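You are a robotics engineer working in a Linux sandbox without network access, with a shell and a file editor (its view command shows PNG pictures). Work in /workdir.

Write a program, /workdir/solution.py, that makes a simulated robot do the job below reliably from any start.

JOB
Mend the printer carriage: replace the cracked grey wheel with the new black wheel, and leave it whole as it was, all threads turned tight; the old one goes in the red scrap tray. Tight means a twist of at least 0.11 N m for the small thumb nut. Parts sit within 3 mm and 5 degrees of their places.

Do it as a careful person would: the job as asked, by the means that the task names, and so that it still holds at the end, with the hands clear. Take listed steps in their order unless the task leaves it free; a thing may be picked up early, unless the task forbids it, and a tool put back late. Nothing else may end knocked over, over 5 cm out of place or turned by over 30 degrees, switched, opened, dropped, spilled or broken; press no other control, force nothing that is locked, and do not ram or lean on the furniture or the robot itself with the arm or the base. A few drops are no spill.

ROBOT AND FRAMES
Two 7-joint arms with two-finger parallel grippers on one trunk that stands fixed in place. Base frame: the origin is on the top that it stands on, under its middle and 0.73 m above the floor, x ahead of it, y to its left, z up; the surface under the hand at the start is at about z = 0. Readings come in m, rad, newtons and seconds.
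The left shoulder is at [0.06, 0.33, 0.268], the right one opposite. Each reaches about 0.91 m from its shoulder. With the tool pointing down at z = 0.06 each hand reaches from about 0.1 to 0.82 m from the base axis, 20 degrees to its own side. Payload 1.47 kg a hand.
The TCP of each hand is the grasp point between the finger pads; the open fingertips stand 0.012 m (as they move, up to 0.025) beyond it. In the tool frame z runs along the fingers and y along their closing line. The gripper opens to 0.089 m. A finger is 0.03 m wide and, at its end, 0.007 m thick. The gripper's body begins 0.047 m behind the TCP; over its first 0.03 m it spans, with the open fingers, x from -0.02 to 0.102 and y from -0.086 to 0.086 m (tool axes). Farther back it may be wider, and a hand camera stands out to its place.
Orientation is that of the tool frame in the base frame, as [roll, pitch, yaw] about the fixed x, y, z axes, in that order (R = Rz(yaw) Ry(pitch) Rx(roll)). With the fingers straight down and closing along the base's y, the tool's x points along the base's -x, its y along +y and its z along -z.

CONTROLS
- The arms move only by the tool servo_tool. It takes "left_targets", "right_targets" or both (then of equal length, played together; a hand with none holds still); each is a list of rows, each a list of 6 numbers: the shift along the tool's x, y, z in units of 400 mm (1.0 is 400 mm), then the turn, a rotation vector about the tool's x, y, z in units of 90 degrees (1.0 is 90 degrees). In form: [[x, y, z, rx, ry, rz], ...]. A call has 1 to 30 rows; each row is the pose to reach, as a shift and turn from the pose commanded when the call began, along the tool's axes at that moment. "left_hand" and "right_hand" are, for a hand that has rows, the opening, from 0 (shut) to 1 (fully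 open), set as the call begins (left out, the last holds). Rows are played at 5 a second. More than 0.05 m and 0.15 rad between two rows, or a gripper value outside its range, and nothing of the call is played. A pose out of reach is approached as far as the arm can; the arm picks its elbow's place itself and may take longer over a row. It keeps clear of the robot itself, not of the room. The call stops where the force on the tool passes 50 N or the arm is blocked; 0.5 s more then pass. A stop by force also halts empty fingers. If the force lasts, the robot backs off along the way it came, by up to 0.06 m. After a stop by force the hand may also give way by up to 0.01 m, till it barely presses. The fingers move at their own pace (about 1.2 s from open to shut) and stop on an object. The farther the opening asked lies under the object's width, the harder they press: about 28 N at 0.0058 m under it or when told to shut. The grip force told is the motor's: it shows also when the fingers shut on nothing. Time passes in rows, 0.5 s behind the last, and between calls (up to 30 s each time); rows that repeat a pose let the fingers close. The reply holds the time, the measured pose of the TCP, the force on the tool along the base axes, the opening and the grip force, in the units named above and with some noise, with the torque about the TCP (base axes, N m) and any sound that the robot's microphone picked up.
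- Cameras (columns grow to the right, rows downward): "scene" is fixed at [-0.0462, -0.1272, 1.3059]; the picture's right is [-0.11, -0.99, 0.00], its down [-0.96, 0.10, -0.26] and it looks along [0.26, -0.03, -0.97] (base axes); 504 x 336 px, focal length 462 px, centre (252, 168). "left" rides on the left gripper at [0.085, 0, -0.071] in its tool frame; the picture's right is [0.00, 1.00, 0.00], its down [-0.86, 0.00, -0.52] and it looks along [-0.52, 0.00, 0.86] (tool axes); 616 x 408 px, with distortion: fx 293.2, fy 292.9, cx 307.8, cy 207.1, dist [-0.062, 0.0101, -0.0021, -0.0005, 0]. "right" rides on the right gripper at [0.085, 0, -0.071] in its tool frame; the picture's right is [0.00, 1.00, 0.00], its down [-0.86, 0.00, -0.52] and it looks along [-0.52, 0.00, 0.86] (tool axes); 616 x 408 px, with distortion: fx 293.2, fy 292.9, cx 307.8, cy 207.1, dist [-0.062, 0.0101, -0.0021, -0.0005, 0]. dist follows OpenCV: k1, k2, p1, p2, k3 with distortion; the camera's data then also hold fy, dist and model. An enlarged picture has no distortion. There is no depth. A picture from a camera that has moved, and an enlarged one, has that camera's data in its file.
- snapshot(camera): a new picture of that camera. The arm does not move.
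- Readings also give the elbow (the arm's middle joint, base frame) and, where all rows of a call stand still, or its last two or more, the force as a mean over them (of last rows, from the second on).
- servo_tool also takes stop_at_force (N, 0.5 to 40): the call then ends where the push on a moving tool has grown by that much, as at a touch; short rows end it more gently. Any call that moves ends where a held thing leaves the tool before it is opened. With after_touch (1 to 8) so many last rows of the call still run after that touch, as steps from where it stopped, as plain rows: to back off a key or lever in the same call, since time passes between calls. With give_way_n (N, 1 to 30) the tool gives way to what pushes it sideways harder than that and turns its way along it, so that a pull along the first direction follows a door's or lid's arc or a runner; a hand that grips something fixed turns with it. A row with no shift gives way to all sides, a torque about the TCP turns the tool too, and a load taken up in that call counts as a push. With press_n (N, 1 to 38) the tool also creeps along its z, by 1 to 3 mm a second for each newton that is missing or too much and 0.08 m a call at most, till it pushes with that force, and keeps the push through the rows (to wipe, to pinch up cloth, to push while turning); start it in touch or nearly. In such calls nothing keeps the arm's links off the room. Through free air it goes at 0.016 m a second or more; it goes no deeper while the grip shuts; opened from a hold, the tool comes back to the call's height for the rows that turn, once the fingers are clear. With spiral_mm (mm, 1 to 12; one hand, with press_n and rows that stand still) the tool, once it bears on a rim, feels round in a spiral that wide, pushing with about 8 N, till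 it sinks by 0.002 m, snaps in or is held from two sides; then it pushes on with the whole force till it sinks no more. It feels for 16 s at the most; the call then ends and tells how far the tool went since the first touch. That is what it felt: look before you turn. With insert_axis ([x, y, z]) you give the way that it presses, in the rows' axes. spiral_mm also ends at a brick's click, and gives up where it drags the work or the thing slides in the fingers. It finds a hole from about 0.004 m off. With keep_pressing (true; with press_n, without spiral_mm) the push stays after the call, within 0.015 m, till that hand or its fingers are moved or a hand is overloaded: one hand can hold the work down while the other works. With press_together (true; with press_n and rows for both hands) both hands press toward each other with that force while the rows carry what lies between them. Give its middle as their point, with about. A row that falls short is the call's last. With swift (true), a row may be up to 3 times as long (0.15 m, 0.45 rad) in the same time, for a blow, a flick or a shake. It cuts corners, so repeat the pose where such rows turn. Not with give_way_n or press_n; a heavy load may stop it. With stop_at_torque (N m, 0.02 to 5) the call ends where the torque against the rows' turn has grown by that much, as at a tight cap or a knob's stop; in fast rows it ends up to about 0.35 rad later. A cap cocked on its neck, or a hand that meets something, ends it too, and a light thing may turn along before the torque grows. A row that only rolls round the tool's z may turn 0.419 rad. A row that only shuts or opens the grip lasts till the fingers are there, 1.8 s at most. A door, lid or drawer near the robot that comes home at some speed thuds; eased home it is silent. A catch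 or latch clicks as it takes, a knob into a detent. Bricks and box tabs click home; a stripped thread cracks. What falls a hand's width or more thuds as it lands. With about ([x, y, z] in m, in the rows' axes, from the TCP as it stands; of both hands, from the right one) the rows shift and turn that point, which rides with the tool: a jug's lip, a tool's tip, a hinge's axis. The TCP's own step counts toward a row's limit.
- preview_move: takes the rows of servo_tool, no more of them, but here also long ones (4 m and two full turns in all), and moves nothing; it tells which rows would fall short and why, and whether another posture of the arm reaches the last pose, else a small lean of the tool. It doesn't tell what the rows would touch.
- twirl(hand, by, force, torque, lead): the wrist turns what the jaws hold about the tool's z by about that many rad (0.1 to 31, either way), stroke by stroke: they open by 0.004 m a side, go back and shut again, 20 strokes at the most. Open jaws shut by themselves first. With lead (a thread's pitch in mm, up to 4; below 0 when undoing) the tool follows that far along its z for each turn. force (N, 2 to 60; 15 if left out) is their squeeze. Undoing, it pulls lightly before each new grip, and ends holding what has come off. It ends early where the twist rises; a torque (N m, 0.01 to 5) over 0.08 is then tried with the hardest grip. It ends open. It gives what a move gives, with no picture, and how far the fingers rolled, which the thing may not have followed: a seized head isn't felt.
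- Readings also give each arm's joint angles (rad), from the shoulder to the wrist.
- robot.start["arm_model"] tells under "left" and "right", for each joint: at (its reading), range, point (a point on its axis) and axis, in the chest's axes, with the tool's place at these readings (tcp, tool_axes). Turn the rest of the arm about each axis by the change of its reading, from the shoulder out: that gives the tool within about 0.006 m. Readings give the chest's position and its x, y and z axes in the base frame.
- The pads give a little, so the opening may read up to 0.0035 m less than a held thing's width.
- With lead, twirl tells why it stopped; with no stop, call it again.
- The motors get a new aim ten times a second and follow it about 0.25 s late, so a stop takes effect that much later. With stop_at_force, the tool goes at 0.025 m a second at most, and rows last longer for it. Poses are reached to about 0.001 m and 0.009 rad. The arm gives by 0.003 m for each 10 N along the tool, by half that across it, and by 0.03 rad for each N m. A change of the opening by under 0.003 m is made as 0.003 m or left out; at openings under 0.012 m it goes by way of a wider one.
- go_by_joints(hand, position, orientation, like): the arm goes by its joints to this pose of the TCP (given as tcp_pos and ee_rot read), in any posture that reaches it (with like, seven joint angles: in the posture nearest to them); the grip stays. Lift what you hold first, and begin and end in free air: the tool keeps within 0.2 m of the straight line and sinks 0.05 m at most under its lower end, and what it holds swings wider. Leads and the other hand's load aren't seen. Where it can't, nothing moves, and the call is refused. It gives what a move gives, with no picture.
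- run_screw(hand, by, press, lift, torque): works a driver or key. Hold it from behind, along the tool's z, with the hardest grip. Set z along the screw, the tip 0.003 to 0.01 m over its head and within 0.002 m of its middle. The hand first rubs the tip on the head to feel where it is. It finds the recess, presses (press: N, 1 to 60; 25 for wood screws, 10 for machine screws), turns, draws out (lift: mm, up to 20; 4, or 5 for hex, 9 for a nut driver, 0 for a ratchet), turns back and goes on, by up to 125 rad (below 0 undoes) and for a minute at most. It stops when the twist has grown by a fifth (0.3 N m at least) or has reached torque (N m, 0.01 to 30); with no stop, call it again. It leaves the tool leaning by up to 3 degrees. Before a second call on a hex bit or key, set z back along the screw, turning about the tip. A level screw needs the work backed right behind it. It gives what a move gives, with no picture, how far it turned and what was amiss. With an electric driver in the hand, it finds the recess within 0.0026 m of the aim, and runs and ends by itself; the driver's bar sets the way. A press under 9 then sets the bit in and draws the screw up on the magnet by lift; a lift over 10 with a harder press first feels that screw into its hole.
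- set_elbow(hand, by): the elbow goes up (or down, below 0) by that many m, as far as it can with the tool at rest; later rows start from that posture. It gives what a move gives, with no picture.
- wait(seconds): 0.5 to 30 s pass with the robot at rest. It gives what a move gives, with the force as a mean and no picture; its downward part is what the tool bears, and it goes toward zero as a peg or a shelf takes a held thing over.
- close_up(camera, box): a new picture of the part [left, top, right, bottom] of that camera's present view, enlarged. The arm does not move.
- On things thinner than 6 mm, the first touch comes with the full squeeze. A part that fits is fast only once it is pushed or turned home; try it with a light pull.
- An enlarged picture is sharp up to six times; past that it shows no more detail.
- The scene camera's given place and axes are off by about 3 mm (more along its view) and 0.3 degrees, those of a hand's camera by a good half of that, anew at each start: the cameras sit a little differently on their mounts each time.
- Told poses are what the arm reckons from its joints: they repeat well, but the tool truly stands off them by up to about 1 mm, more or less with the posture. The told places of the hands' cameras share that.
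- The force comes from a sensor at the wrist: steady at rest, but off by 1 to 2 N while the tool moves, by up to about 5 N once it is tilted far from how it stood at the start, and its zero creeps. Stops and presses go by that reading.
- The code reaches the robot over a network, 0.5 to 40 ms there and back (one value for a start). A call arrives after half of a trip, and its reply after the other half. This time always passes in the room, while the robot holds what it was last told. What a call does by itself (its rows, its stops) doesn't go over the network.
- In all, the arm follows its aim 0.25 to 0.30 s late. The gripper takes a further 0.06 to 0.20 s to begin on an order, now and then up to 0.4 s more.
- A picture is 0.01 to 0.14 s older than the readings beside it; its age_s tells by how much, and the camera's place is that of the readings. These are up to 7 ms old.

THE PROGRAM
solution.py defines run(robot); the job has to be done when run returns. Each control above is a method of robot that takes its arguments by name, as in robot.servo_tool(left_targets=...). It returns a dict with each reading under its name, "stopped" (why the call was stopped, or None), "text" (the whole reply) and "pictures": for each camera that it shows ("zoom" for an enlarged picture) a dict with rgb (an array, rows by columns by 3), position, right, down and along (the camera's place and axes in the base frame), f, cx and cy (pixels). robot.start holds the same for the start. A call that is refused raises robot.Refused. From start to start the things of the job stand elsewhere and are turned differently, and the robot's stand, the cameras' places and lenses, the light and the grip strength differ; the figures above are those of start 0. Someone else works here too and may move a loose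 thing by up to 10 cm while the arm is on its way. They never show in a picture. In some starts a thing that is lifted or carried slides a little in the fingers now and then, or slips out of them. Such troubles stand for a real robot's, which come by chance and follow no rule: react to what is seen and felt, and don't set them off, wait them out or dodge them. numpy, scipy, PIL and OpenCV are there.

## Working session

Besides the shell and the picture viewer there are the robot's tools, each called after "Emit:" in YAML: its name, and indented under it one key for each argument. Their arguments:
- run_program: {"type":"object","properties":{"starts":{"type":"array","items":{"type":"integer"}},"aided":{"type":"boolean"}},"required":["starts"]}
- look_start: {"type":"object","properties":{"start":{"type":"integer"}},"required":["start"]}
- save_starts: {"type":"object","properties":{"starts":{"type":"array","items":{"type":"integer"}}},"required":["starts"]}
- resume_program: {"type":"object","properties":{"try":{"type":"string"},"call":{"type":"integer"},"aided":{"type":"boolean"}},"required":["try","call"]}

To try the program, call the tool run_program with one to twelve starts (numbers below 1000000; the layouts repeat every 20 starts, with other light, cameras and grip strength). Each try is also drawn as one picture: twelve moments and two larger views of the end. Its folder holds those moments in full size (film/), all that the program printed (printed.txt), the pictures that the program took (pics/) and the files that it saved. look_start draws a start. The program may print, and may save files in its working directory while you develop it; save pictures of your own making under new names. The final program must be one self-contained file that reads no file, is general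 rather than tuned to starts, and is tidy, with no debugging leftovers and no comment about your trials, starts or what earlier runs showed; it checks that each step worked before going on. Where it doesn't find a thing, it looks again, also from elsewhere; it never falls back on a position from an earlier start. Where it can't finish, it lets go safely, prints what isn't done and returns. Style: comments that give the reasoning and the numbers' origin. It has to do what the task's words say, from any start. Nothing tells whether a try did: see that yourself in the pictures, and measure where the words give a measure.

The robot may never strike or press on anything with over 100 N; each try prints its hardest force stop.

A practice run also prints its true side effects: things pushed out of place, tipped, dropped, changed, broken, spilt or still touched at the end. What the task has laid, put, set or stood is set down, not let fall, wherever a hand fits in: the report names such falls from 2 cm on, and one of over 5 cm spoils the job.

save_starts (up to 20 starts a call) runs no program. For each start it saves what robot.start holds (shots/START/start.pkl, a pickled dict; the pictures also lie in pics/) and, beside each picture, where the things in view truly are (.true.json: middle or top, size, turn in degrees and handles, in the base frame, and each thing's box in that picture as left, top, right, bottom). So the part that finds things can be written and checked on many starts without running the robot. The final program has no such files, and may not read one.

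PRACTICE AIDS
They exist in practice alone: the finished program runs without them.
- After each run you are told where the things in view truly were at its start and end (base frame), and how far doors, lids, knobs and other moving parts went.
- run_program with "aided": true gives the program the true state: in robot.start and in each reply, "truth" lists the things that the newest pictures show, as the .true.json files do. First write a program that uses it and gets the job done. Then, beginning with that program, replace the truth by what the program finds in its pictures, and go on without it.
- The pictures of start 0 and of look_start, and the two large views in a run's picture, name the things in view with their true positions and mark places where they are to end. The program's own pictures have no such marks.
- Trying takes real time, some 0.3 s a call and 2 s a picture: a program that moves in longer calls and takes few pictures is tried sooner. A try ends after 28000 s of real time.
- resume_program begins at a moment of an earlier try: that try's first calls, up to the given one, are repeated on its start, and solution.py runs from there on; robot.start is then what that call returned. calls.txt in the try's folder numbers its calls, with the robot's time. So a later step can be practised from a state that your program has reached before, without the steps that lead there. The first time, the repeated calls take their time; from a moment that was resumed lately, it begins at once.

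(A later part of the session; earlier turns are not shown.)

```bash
        start, rise = arm.position, STUD_TOP + 0.006 - arm.load_pose()[2]
        for up in (0.004, rise):
            arm.move(start + up * UP, step=0.004)
            if arm.bearing() < empty - 1.6:
                part, foot = arm.load, arm.load_pose()[2] - up
                arm.move(start, step=0.002)
                arm.load, part.foot = None, foot
                raise Stuck(f"the {part.name} takes the carriage with it")
        arm.move(at(start, CARRY_Z))

    def lift_off(self, part):
        """Takes a part off the carriage, if it is on."""
        self.employ(self.worker)
        self.find(part)
        if part.foot is not None and part in self.nuts:
            self.unscrew(part)
        elif part.foot is not None:
            position, frame = self.approach(self.carriage, lambda: self.grasps(self.arm, part, self.on_stud(part)), part.opening)
            self.come_down(position, frame, self.carriage, 0.045)
            empty = self.arm.bearing()
            self.grab(part, self.on_stud(part))
            self.draw_off(empty)

    def take_off(self, part):
        self.lift_off(part)
        if self.arm.load:
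            self.park()

    def pick_out_old(self):
        """The grey tyre is the lightest of the three."""
        self.look_at_carriage()
        view = self.arm.close_up(self.carriage.model, self.carriage.pose, 0.004)
        shades = [tyre_shade(view, upright_pose(spot, spot[2])) for spot in placed(self.carriage.pose, np.c_[STUDS, [WHEEL_SEAT] * 3])]
        if max(shades) < 1.3 * np.median(shades):
            self.arm.roll(-np.copysign(1.2, self.arm.joints[6] * self.arm.kinematics.roll_sense))
            raise Stuck("no wheel looks greyer than the others")
        self.old.stud = self.new.stud = int(np.argmax(shades))

    def in_tray(self):
        """Looks whether the old wheel lies in the tray."""
        if self.old.pose is None or self.old.pose[2] < TRAY_FLOOR / 2 or not self.hover(self.old.pose, 0.16):
            return False
        self.see(self.old, self.old.pose)
        if self.old.pose is None:
            self.tray.pose, self.tray.last_seen = None, self.old.last_seen  # it may have been moved with the tray
            self.find(self.tray)
            self.find(self.old)
        return self.old.pose is not None and self.old.pose[2] > TRAY_FLOOR / 2

    def scrap(self):
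        def poses(arm):
            return self.grasps(arm, self.old, upright_pose(self.tray.pose, TRAY_FLOOR))

        if self.old.foot is not None or self.old in self.missing():
            self.lift_off(self.old)
        if self.in_tray():
            return
        self.find(self.tray)
        arm = next((arm for arm in (self.arm, self.arm.other) if poses(arm)), self.arm)
        if self.arm.load and arm is not self.arm:
            self.park(arm)
        if not arm.load:
            self.fetch(self.old, arm)
        position, frame = self.approach(self.tray, lambda: poses(arm), self.old.opening)
        if not arm.travel([(position + 0.04 * UP, frame)]):
            raise Stuck("there is no clear way into the tray")
        self.set_down(self.tray.pose, TRAY_FLOOR)
        if not self.in_tray():
            raise Stuck("the grey wheel isn't in the tray")

    def thread_on(self, part, foot):
        """Lowers the load over its stud till it bears at this height. The jaws stay shut."""
        arm = self.arm

        def poses():
            if part in self.nuts:
                return self.mid_stroke(part, foot)
            targets = [tool_pose(pose, arm.grasp) for pose in part.spun(self.on_stud(part, foot))]
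            return arm.clear_poses(targets, part.opening, [self.carriage])

        _, frame = self.approach(self.carriage, poses, part.opening)
        yaw = yaw_of(frame @ arm.grasp[1]) if part.round else self.carriage.pose[5]
        self.come_down(*tool_pose(upright_pose(self.on_stud(part, 0), STUD_TOP + 0.012, yaw), arm.grasp), self.carriage, 0.0)
        if not self.see_in_hand():
            raise Stuck(f"the {part.name} sits askew in the fingers")
        yaw = arm.load_pose()[5] if part.round else yaw
        above = self.on_stud(part, STUD_TOP + 0.002)
        # The chamfers find a stud from 0.001 m off; if it bears on the stud's end instead, try a ring of that size.
        for nudge in [np.zeros(3)] + [0.0012 * rot_z(k * np.pi / 3)[:, 0] for k in (0, 3, 1, 4, 2, 5)]:
            position, frame = tool_pose(upright_pose(above[:3] + nudge, above[2], yaw), arm.grasp)
            arm.settle(position, frame, stop_at_force=6)
            for force in (4.0, 10.0):
                height = arm.load_pose()[2] - self.carriage.pose[2]
                arm.feel_down(height - foot + 0.002, force)
                height = arm.load_pose()[2] - self.carriage.pose[2]
                if height < foot + 0.0018:
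                    arm.load, part.foot = None, foot
                    return
                if height > STUD_TOP - 0.002:
                    break
            arm.move(at(arm.position, position[2]), step=0.004)
        raise Stuck(f"the {part.name} doesn't go over its stud")

    def put_on(self, part):
        arm, is_nut = self.worker, part in self.nuts
        if arm.load is part and not self.see_in_hand():
            self.park()
        if part.foot is None and not arm.load:
            self.find(self.carriage)
            sides = [side for side in (1, -1) if self.grasps(arm, part, self.on_stud(part, part.seat), [side])]
            self.fetch(part, arm, sides or (1, -1))
        self.employ(arm)
        if arm.load:
            self.thread_on(part, NUT_FREE if is_nut else part.seat)
            origin, axes = arm.grasp
            # A nut that isn't on the wrist's axis would be dragged round in a circle; grip it anew.
            if not is_nut or np.hypot(*origin[:2]) > 0.0008 or axes[2, 2] > -0.9995:
                arm.grip(part.opening)
                if is_nut:
                    arm.settle(self.on_stud(part)[:3] + GRIP_RISE * UP, tool_frame(yaw_of(arm.frame)), stop_at_force=8)
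        elif is_nut:
            self.come_down(*self.approach(self.carriage, lambda: self.mid_stroke(part, part.foot), NUT_OPEN), self.carriage)
        if is_nut:
            self.screw_down(part)
        self.let_go()
        self.look_at_carriage()
        self.see_on_stud(part)
        if part.foot is None or part.foot > part.seat + 0.0012:
            part.last_seen = self.on_stud(part, 0)[:2]
            raise Stuck(f"the {part.name} isn't down on its seat")
        part.foot = part.seat

    # ---- the whole

    def attempt(self, step, tries=6):
        """Runs a step; after a mishap, clears the hands and runs it again."""
        for tried in range(tries):
            try:
                if tried:
                    self.let_go()
                return step()
            except Stuck as trouble:
                print(f"Mishap: {trouble}.")
                if tried == tries - 1:
                    raise

    def clear_away(self):
        """Sets down what is held and brings both arms to rest, as far as that can be done."""
        def put_down():
            for arm in (arm for arm in self.arms if arm.load):
                self.employ(arm)
                self.park()

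        for action in (self.let_go, put_down, self.let_go, self.arm.rest, self.arm.other.rest):
            try:
                action()
            except Stuck as trouble:
                print(f"While clearing away: {trouble}.")


def run(robot):
    job = Job(robot)
    steps = job.steps()
    for done, (_, step) in enumerate(steps):
        try:
            job.attempt(step)
        except Stuck:
            print("Not done: " + "; ".join(purpose for purpose, _ in steps[done:]) + ".")
            break
    else:
        print("The new wheel is on, the nuts are tight, and the old wheel is in the tray.")
    job.clear_away()
EOF
python - <<'EOF'
import os
os.chdir('/workdir')
def sub(path, old, new):
    s=open(path).read(); assert s.count(old)==1,(path,old,s.count(old)); open(path,'w').write(s.replace(old,new))
sub('src/g_arm.py','''    def load_pose(self):
        origin, axes = self.grasp
''','''    def load_pose(self, grasp=None):
        origin, axes = grasp or self.grasp
''')
EOF
cat > dev/dbg.py <<'EOF'

# ======== development wrapper ========
import time as _time, traceback as _tb
_log=open('log.txt','w',buffering=1); _t0=_time.time(); _S={'clock':0,'n':0,'depth':0,'truth':None}
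np.set_printoptions(suppress=True,linewidth=200,precision=4)
def L(*a): print(f"[{_S['n']:4d} {_S['clock']:6.1f} {_time.time()-_t0:5.0f}]"+' '*_S['depth'],*a,file=_log)
def _f(x):
    if isinstance(x,(Thing,Arm)): return x.name
    if isinstance(x,np.ndarray): return str(x.round(4)) if x.ndim==1 else f'<yaw {np.degrees(yaw_of(x)):.0f} z {x[:,2].round(2)}>' if x.shape==(3,3) else '<arr>'
    if isinstance(x,(float,np.floating)): return f'{x:.4f}'
    if isinstance(x,tuple): return '('+', '.join(map(_f,x))+')'
    if isinstance(x,list): return f'<{len(x)}>'
    if isinstance(x,(int,str,bool,np.bool_)) or x is None: return str(x)[:20]
    return '.'
def _trace(cls,name):
    f=getattr(cls,name)
    def g(self,*a,**k):
        L('>',name,getattr(self,'name',''),*map(_f,a)); _S['depth']+=1
        try:
            r=f(self,*a,**k)
            if r is not None and not isinstance(r,View): L('=',_f(r))
            return r
        except Stuck as e:
            L('!!',e); raise
        finally: _S['depth']-=1
    setattr(cls,name,g)
for n in 'find_all survey try_places find see see_on_stud see_in_hand approach come_down calibrate grab pick_up fetch set_down park shift go_home make_room hold let_go loosen tighten run_nut unscrew screw_down draw_off lift_off take_off pick_out_old in_tray scrap thread_on put_on'.split():
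    if hasattr(Job,n): _trace(Job,n)
for n in 'travel jump feel_down bearing'.split(): _trace(Arm,n)
_call=Arm.call
def call(self,control,**k):
    t=_time.time(); _S['n']+=1; r=_call(self,control,**k); _S['clock']=r.get('clock',_S['clock']); h=self.name
    if control in('snapshot','close_up'):
        tr=[(x['name'][-9:],x.get('centre',x.get('top')),x.get('yaw'),x.get('tilt')) for x in r.get('truth',[]) if any(w in x['name'] for w in('head','nut','wheel','back plate','tray'))]
        L('#',control,h,k.get('box',''),tr if tr else '')
    else:
        ex=[l for l in r['text'].split('\n') if not l.startswith(('left_','right_','chest','clock')) and 'joints allow' not in l]
        o={a:(round(b,3) if isinstance(b,float) else b) for a,b in k.items() if 'targets' not in a and a not in('position','orientation','like','hand')}
        if h+'_targets' in k: o['n']=len(k[h+'_targets'])
        L('#',control[:5],h[0],o,f'{_time.time()-t:.0f}s',r[h+'_tcp_pos'],f'{np.degrees(yaw_of(self.frame)):.1f}','F',r.get(h+'_mean force',r[h+'_wrist_force']),'T',r[h+'_torque'],'w',r[h+'_width'],'J',np.round(r[h+'_joint angles'],2),' '.join(ex)[:400])
    return r
Arm.call=call
_fit=fit
def fit(view,model,pose,free,reach=0.0,turn=0.0):
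    p,s=_fit(view,model,pose,free,reach,turn); L('fit',p.round(4),'d',((p-pose)*1000).round(1),f'support {s:.2f}'); return p,s
_cal=calibrate
def calibrate(v,m,p):
    e,q=_cal(v,m,p); L('calib',(e*1000).round(2),q.round(4)); return e,q
_ts=tyre_shade
def tyre_shade(v,p):
    s=_ts(v,p); L('shade',round(s,2)); return s
_plans=Job.plans
def plans(self,pose):
    P=_plans(self,pose); L('plans',pose.round(3),[(p.worker.name[0],p.side,int(np.degrees(p.slope)+.5),round(float(p.gap)*1000)) for p in P[:8]]); return P
Job.plans=plans
_att=Job.attempt
def attempt(self,step,tries=TRIES): return _att(self,step,tries)
Job.attempt=attempt
_steps=Job.steps
Job.steps=lambda self:STEPS(_steps(self))
_run=run
def run(robot):
    try: _run(robot)
    except Exception: L(_tb.format_exc()); print(_tb.format_exc()[-500:])
    print(f"calls {_S['n']} clock {_S['clock']} real {_time.time()-_t0:.0f}")
EOF
cat > dev/build.sh <<'EOF'
#!/bin/bash
# build.sh [final | TRIES 'STEPS lambda' extra.py]
cd /workdir; cat src/*.py > solution.py
if [ "$1" != final ]; then
 printf '\nTRIES=%s\nSTEPS=%s\n' "${1:-6}" "${2:-lambda s:s}" >> solution.py; cat dev/dbg.py >> solution.py
 [ -n "$3" ] && cat "$3" >> solution.py
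fi
python -c "import ast;ast.parse(open('/workdir/solution.py').read())" && wc -l solution.py
EOF
chmod +x dev/build.sh; dev/build.sh 2 'lambda s:s[:2]'; python -m pyflakes solution.py 2>&1 | head
```

```text
2026 solution.py
python3.13: No module named pyflakes
```

Emit:
run_program:
  starts: [0,2,3,9]
  aided: true

```text
start 0: the program ran to its end; ended at 195 s after 144 calls; force stops 0; side effects: none; picture: runs/015_start0/film.png
truly, at the start (base frame, m): print head middle [0.306, -0.086, 0.044], turned -32.0 degrees; black wheel middle [0.097, 0.053, 0.005], turned -124.0 degrees; black wheel middle [0.3, -0.044, 0.059], turned -32.0 degrees; black wheel middle [0.347, -0.073, 0.059], turned -32.0 degrees; back plate middle [0.312, -0.077, 0.07], turned -32.0 degrees; small thumb nut middle [0.3, -0.095, 0.084], turned -32.0 degrees; small thumb nut middle [0.3, -0.044, 0.084], turned -32.0 degrees; small thumb nut middle [0.347, -0.073, 0.084], turned -32.0 degrees; cracked grey wheel middle [0.3, -0.095, 0.059], turned -32.0 degrees; red scrap tray top [0.302, -0.234, 0.004], turned 37.0 degrees; leaflet middle [0.562, -0.246, 0.133], turned -100.0 degrees; brown flat box left lid wing middle [0.506, -0.598, 0.002], turned to 0.0 degrees (shut 90.0, open 0.0); brown flat box left back ear middle [0.395, -0.588, 0.002], turned to 0.0 degrees (shut 90.0, open 0.0); resin pawn middle [0.37, 0.27, 0.022], turned 180.0 degrees; resin bishop middle [0.445, 0.27, 0.028], turned 180.0 degrees; corner post middle [0.305, 0.295, 0.035], turned -90.0 degrees
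truly, at the end (base frame, m): print head middle [0.306, -0.087, 0.044], turned -31.0 degrees; black wheel middle [0.097, 0.053, 0.005], turned -124.0 degrees; black wheel middle [0.298, -0.045, 0.059], turned -31.0 degrees; black wheel middle [0.346, -0.074, 0.059], turned -31.0 degrees; back plate middle [0.311, -0.078, 0.07], turned -31.0 degrees; small thumb nut middle [0.3, -0.096, 0.084], turned 22.0 degrees; small thumb nut middle [0.298, -0.045, 0.084], turned 25.0 degrees; small thumb nut middle [0.346, -0.074, 0.084], turned 44.0 degrees; cracked grey wheel middle [0.3, -0.096, 0.059], turned -31.0 degrees; red scrap tray top [0.302, -0.234, 0.004], turned 37.0 degrees; corner post middle [0.305, 0.36, 0.035], turned 0.0 degrees; mold base middle [0.37, 0.53, 0.049], turned -90.0 degrees; top frame middle [0.23, 0.53, 0.016], turned -90.0 degrees; corner post middle [0.24, 0.36, 0.035], turned 90.0 degrees; brown flat box left side middle [0.283, -0.588, 0.002], turned to 0.0 degrees (shut 90.0, open 0.0); leaflet middle [0.589, 0.53, 0.133], turned -90.0 degrees
truly, parts that move: brown flat box left lid wing turns from 90 (shut) to 0 (open) degrees: 0 at the start, 0 to 0 on the way, 0 at the end; brown flat box left back ear turns from 90 (shut) to 0 (open) degrees: 0 at the start, 0 to 0 on the way, 0 at the end; brown flat box left side turns from 90 (shut) to 0 (open) degrees: 0 at the start, 0 to 0 on the way, 0 at the end; brown flat box lid turns from 90 (shut) to 0 (open) degrees: 0 at the start, 0 to 0 on the way, 0 at the end; brown flat box back wall turns from 90 (shut) to 0 (open) degrees: -0 at the start, -0 to -0 on the way, -0 at the end; brown flat box left front ear turns from 90 (shut) to 0 (open) degrees: -0 at the start, -0 to -0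 on the way, -0 at the end
The new wheel is on, the nuts are tight, and the old wheel is in the tray.
calls 144 clock 195.0 real 509

start 2: the program ran to its end; ended at 191 s after 139 calls; force stops 0; side effects: none; picture: runs/015_start2/film.png
truly, at the start (base frame, m): print head middle [0.552, -0.031, 0.044], turned 169.0 degrees; black wheel middle [0.396, -0.046, 0.005], turned 87.0 degrees; black wheel middle [0.573, -0.068, 0.059], turned 169.0 degrees; black wheel middle [0.518, -0.057, 0.059], turned 169.0 degrees; back plate middle [0.55, -0.042, 0.07], turned 169.0 degrees; small thumb nut middle [0.554, -0.02, 0.084], turned 169.0 degrees; small thumb nut middle [0.573, -0.068, 0.084], turned 169.0 degrees; small thumb nut middle [0.518, -0.057, 0.084], turned 169.0 degrees; cracked grey wheel middle [0.554, -0.02, 0.059], turned 169.0 degrees; red scrap tray top [0.272, 0.004, 0.004], turned -1.0 degrees; leaflet middle [0.369, -0.258, 0.133], turned 176.0 degrees; red scrap tray middle [0.272, 0.004, 0.012], turned -1.0 degrees
truly, at the end (base frame, m): print head middle [0.551, -0.031, 0.044], turned 169.0 degrees; black wheel middle [0.396, -0.046, 0.005], turned 87.0 degrees; black wheel middle [0.573, -0.068, 0.059], turned 169.0 degrees; black wheel middle [0.518, -0.057, 0.059], turned 169.0 degrees; back plate middle [0.549, -0.042, 0.07], turned 169.0 degrees; small thumb nut middle [0.554, -0.021, 0.084], turned -139.0 degrees; small thumb nut middle [0.573, -0.068, 0.084], turned -134.0 degrees; small thumb nut middle [0.518, -0.057, 0.084], turned -143.0 degrees; cracked grey wheel middle [0.554, -0.021, 0.059], turned 169.0 degrees; red scrap tray top [0.272, 0.004, 0.004], turned -1.0 degrees; leaflet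 middle [0.369, -0.258, 0.133], turned 176.0 degrees
truly, parts that move: brown flat box left side turns from 90 (shut) to 0 (open) degrees: 0 at the start, 0 to 0 on the way, 0 at the end; brown flat box left back ear turns from 90 (shut) to 0 (open) degrees: 0 at the start, 0 to 0 on the way, 0 at the end; brown flat box left front ear turns from 90 (shut) to 0 (open) degrees: -0 at the start, -0 to -0 on the way, -0 at the end
The new wheel is on, the nuts are tight, and the old wheel is in the tray.
calls 139 clock 191.1 real 574

start 3: the program ran to its end; ended at 220 s after 159 calls; force stops 0; side effects: none; picture: runs/015_start3/film.png
truly, at the start (base frame, m): print head middle [0.346, -0.1, 0.044], turned -128.0 degrees; black wheel middle [0.152, -0.199, 0.005], turned -86.0 degrees; black wheel middle [0.389, -0.098, 0.059], turned -128.0 degrees; black wheel middle [0.354, -0.142, 0.059], turned -128.0 degrees; back plate middle [0.355, -0.107, 0.07], turned -128.0 degrees; small thumb nut middle [0.338, -0.093, 0.084], turned -128.0 degrees; small thumb nut middle [0.389, -0.098, 0.084], turned -128.0 degrees; small thumb nut middle [0.354, -0.142, 0.084], turned -128.0 degrees; cracked grey wheel middle [0.338, -0.093, 0.059], turned -128.0 degrees; red scrap tray top [0.408, -0.26, 0.004], turned -33.0 degrees; leaflet middle [0.582, -0.208, 0.133], turned -91.0 degrees; red scrap tray middle [0.408, -0.26, 0.012], turned -33.0 degrees; resin bishop middle [0.445, 0.17, 0.028], turned 180.0 degrees; resin pawn middle [0.37, 0.17, 0.022], turned 180.0 degrees; corner post middle [0.305, 0.195, 0.035], turned -90.0 degrees; brown flat box left back ear middle [0.395, -0.688, 0.002], turned to 0.0 degrees (shut 90.0,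 open 0.0)
truly, at the end (base frame, m): print head middle [0.348, -0.101, 0.044], turned -128.0 degrees; black wheel middle [0.152, -0.199, 0.005], turned -86.0 degrees; black wheel middle [0.391, -0.099, 0.059], turned -128.0 degrees; black wheel middle [0.356, -0.143, 0.059], turned -128.0 degrees; back plate middle [0.357, -0.108, 0.07], turned -128.0 degrees; small thumb nut middle [0.34, -0.094, 0.084], turned -78.0 degrees; small thumb nut middle [0.391, -0.099, 0.084], turned -54.0 degrees; small thumb nut middle [0.356, -0.143, 0.084], turned -51.0 degrees; cracked grey wheel middle [0.34, -0.095, 0.059], turned -128.0 degrees; red scrap tray top [0.408, -0.26, 0.004], turned -33.0 degrees; mold base middle [0.37, 0.43, 0.049], turned -90.0 degrees; top frame middle [0.23, 0.43, 0.016], turned -90.0 degrees; leaflet middle [0.589, 0.43, 0.133], turned -90.0 degrees; corner post middle [0.305, 0.26, 0.035], turned 0.0 degrees; corner post middle [0.24, 0.26, 0.035], turned 90.0 degrees; brown flat box left side middle [0.283, -0.688, 0.002], turned to 0.0 degrees (shut 90.0, open 0.0)
truly, parts that move: brown flat box left back ear turns from 90 (shut) to 0 (open) degrees: 0 at the start, 0 to 0 on the way, 0 at the end; brown flat box left lid wing turns from 90 (shut) to 0 (open) degrees: 0 at the start, 0 to 0 on the way, 0 at the end; brown flat box left side turns from 90 (shut) to 0 (open) degrees: 0 at the start, 0 to 0 on the way, 0 at the end
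The new wheel is on, the nuts are tight, and the old wheel is in the tray.
calls 159 clock 220.2 real 586

start 9: the program ran to its end; ended at 246 s after 176 calls; force stops 0; side effects: none; picture: runs/015_start9/film.png
truly, at the start (base frame, m): print head middle [0.381, -0.098, 0.044], turned -160.0 degrees; black wheel middle [0.392, 0.041, 0.005], turned -126.0 degrees; spacer middle [0.418, -0.118, 0.05], turned -160.0 degrees; black wheel middle [0.418, -0.118, 0.059], turned -160.0 degrees; spacer middle [0.365, -0.137, 0.05], turned -160.0 degrees; black wheel middle [0.365, -0.137, 0.059], turned -160.0 degrees; back plate middle [0.385, -0.108, 0.07], turned -160.0 degrees; small thumb nut middle [0.377, -0.087, 0.084], turned -160.0 degrees; small thumb nut middle [0.418, -0.118, 0.084], turned -160.0 degrees; small thumb nut middle [0.365, -0.137, 0.084], turned -160.0 degrees; cracked grey wheel middle [0.377, -0.087, 0.059], turned -160.0 degrees; red scrap tray top [0.24, -0.087, 0.004], turned -179.0 degrees; leaflet middle [0.571, 0.011, 0.133], turned -92.0 degrees; brown flat box left back ear middle [0.395, -0.488, 0.002], turned to 0.0 degrees (shut 90.0, open 0.0); brown flat box left lid wing middle [0.506, -0.498, 0.002], turned to 0.0 degrees (shut 90.0, open 0.0); brown flat box left side middle [0.283, -0.488, 0.002], turned to 0.0 degrees (shut 90.0, open 0.0)
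truly, at the end (base frame, m): print head middle [0.381, -0.098, 0.044], turned -160.0 degrees; black wheel middle [0.392, 0.041, 0.005], turned -126.0 degrees; black wheel middle [0.419, -0.119, 0.059], turned -160.0 degrees; black wheel middle [0.366, -0.138, 0.059], turned -160.0 degrees; back plate middle [0.385, -0.108, 0.07], turned -160.0 degrees; small thumb nut middle [0.378, -0.088, 0.084], turned -80.0 degrees; small thumb nut middle [0.419, -0.119, 0.084], turned -86.0 degrees; small thumb nut middle [0.366, -0.138, 0.084], turned -105.0 degrees; cracked grey wheel middle [0.378, -0.088, 0.059], turned -160.0 degrees; red scrap tray top [0.24, -0.087, 0.004], turned -179.0 degrees; corner post middle [0.305, 0.395, 0.035], turned -90.0 degrees; corner post middle [0.24, 0.395, 0.035], turned -90.0 degrees; brown flat box left side middle [0.283, -0.488, 0.002], turned to 0.0 degrees (shut 90.0, open 0.0); brown flat box left back ear middle [0.395, -0.488, 0.002], turned to 0.0 degrees (shut 90.0, open 0.0); resin pawn middle [0.37, 0.37, 0.022], turned -180.0 degrees; brown flat box middle [0.283, -0.6, 0.002], turned -90.0 degrees
truly, parts that move: brown flat box left back ear turns from 90 (shut) to 0 (open) degrees: 0 at the start, 0 to 0 on the way, 0 at the end; brown flat box left lid wing turns from 90 (shut) to 0 (open) degrees: 0 at the start, 0 to 0 on the way, 0 at the end; brown flat box left side turns from 90 (shut) to 0 (open) degrees: 0 at the start, 0 to 0 on the way, 0 at the end; brown flat box back wall turns from 90 (shut) to 0 (open) degrees: -0 at the start, -0 to -0 on the way, -0 at the end; brown flat box left front ear turns from 90 (shut) to 0 (open) degrees: -0 at the start, -0 to -0 on the way, -0 at the end
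The new wheel is on, the nuts are tight, and the old wheel is in the tray.
calls 176 clock 245.5 real 600
```

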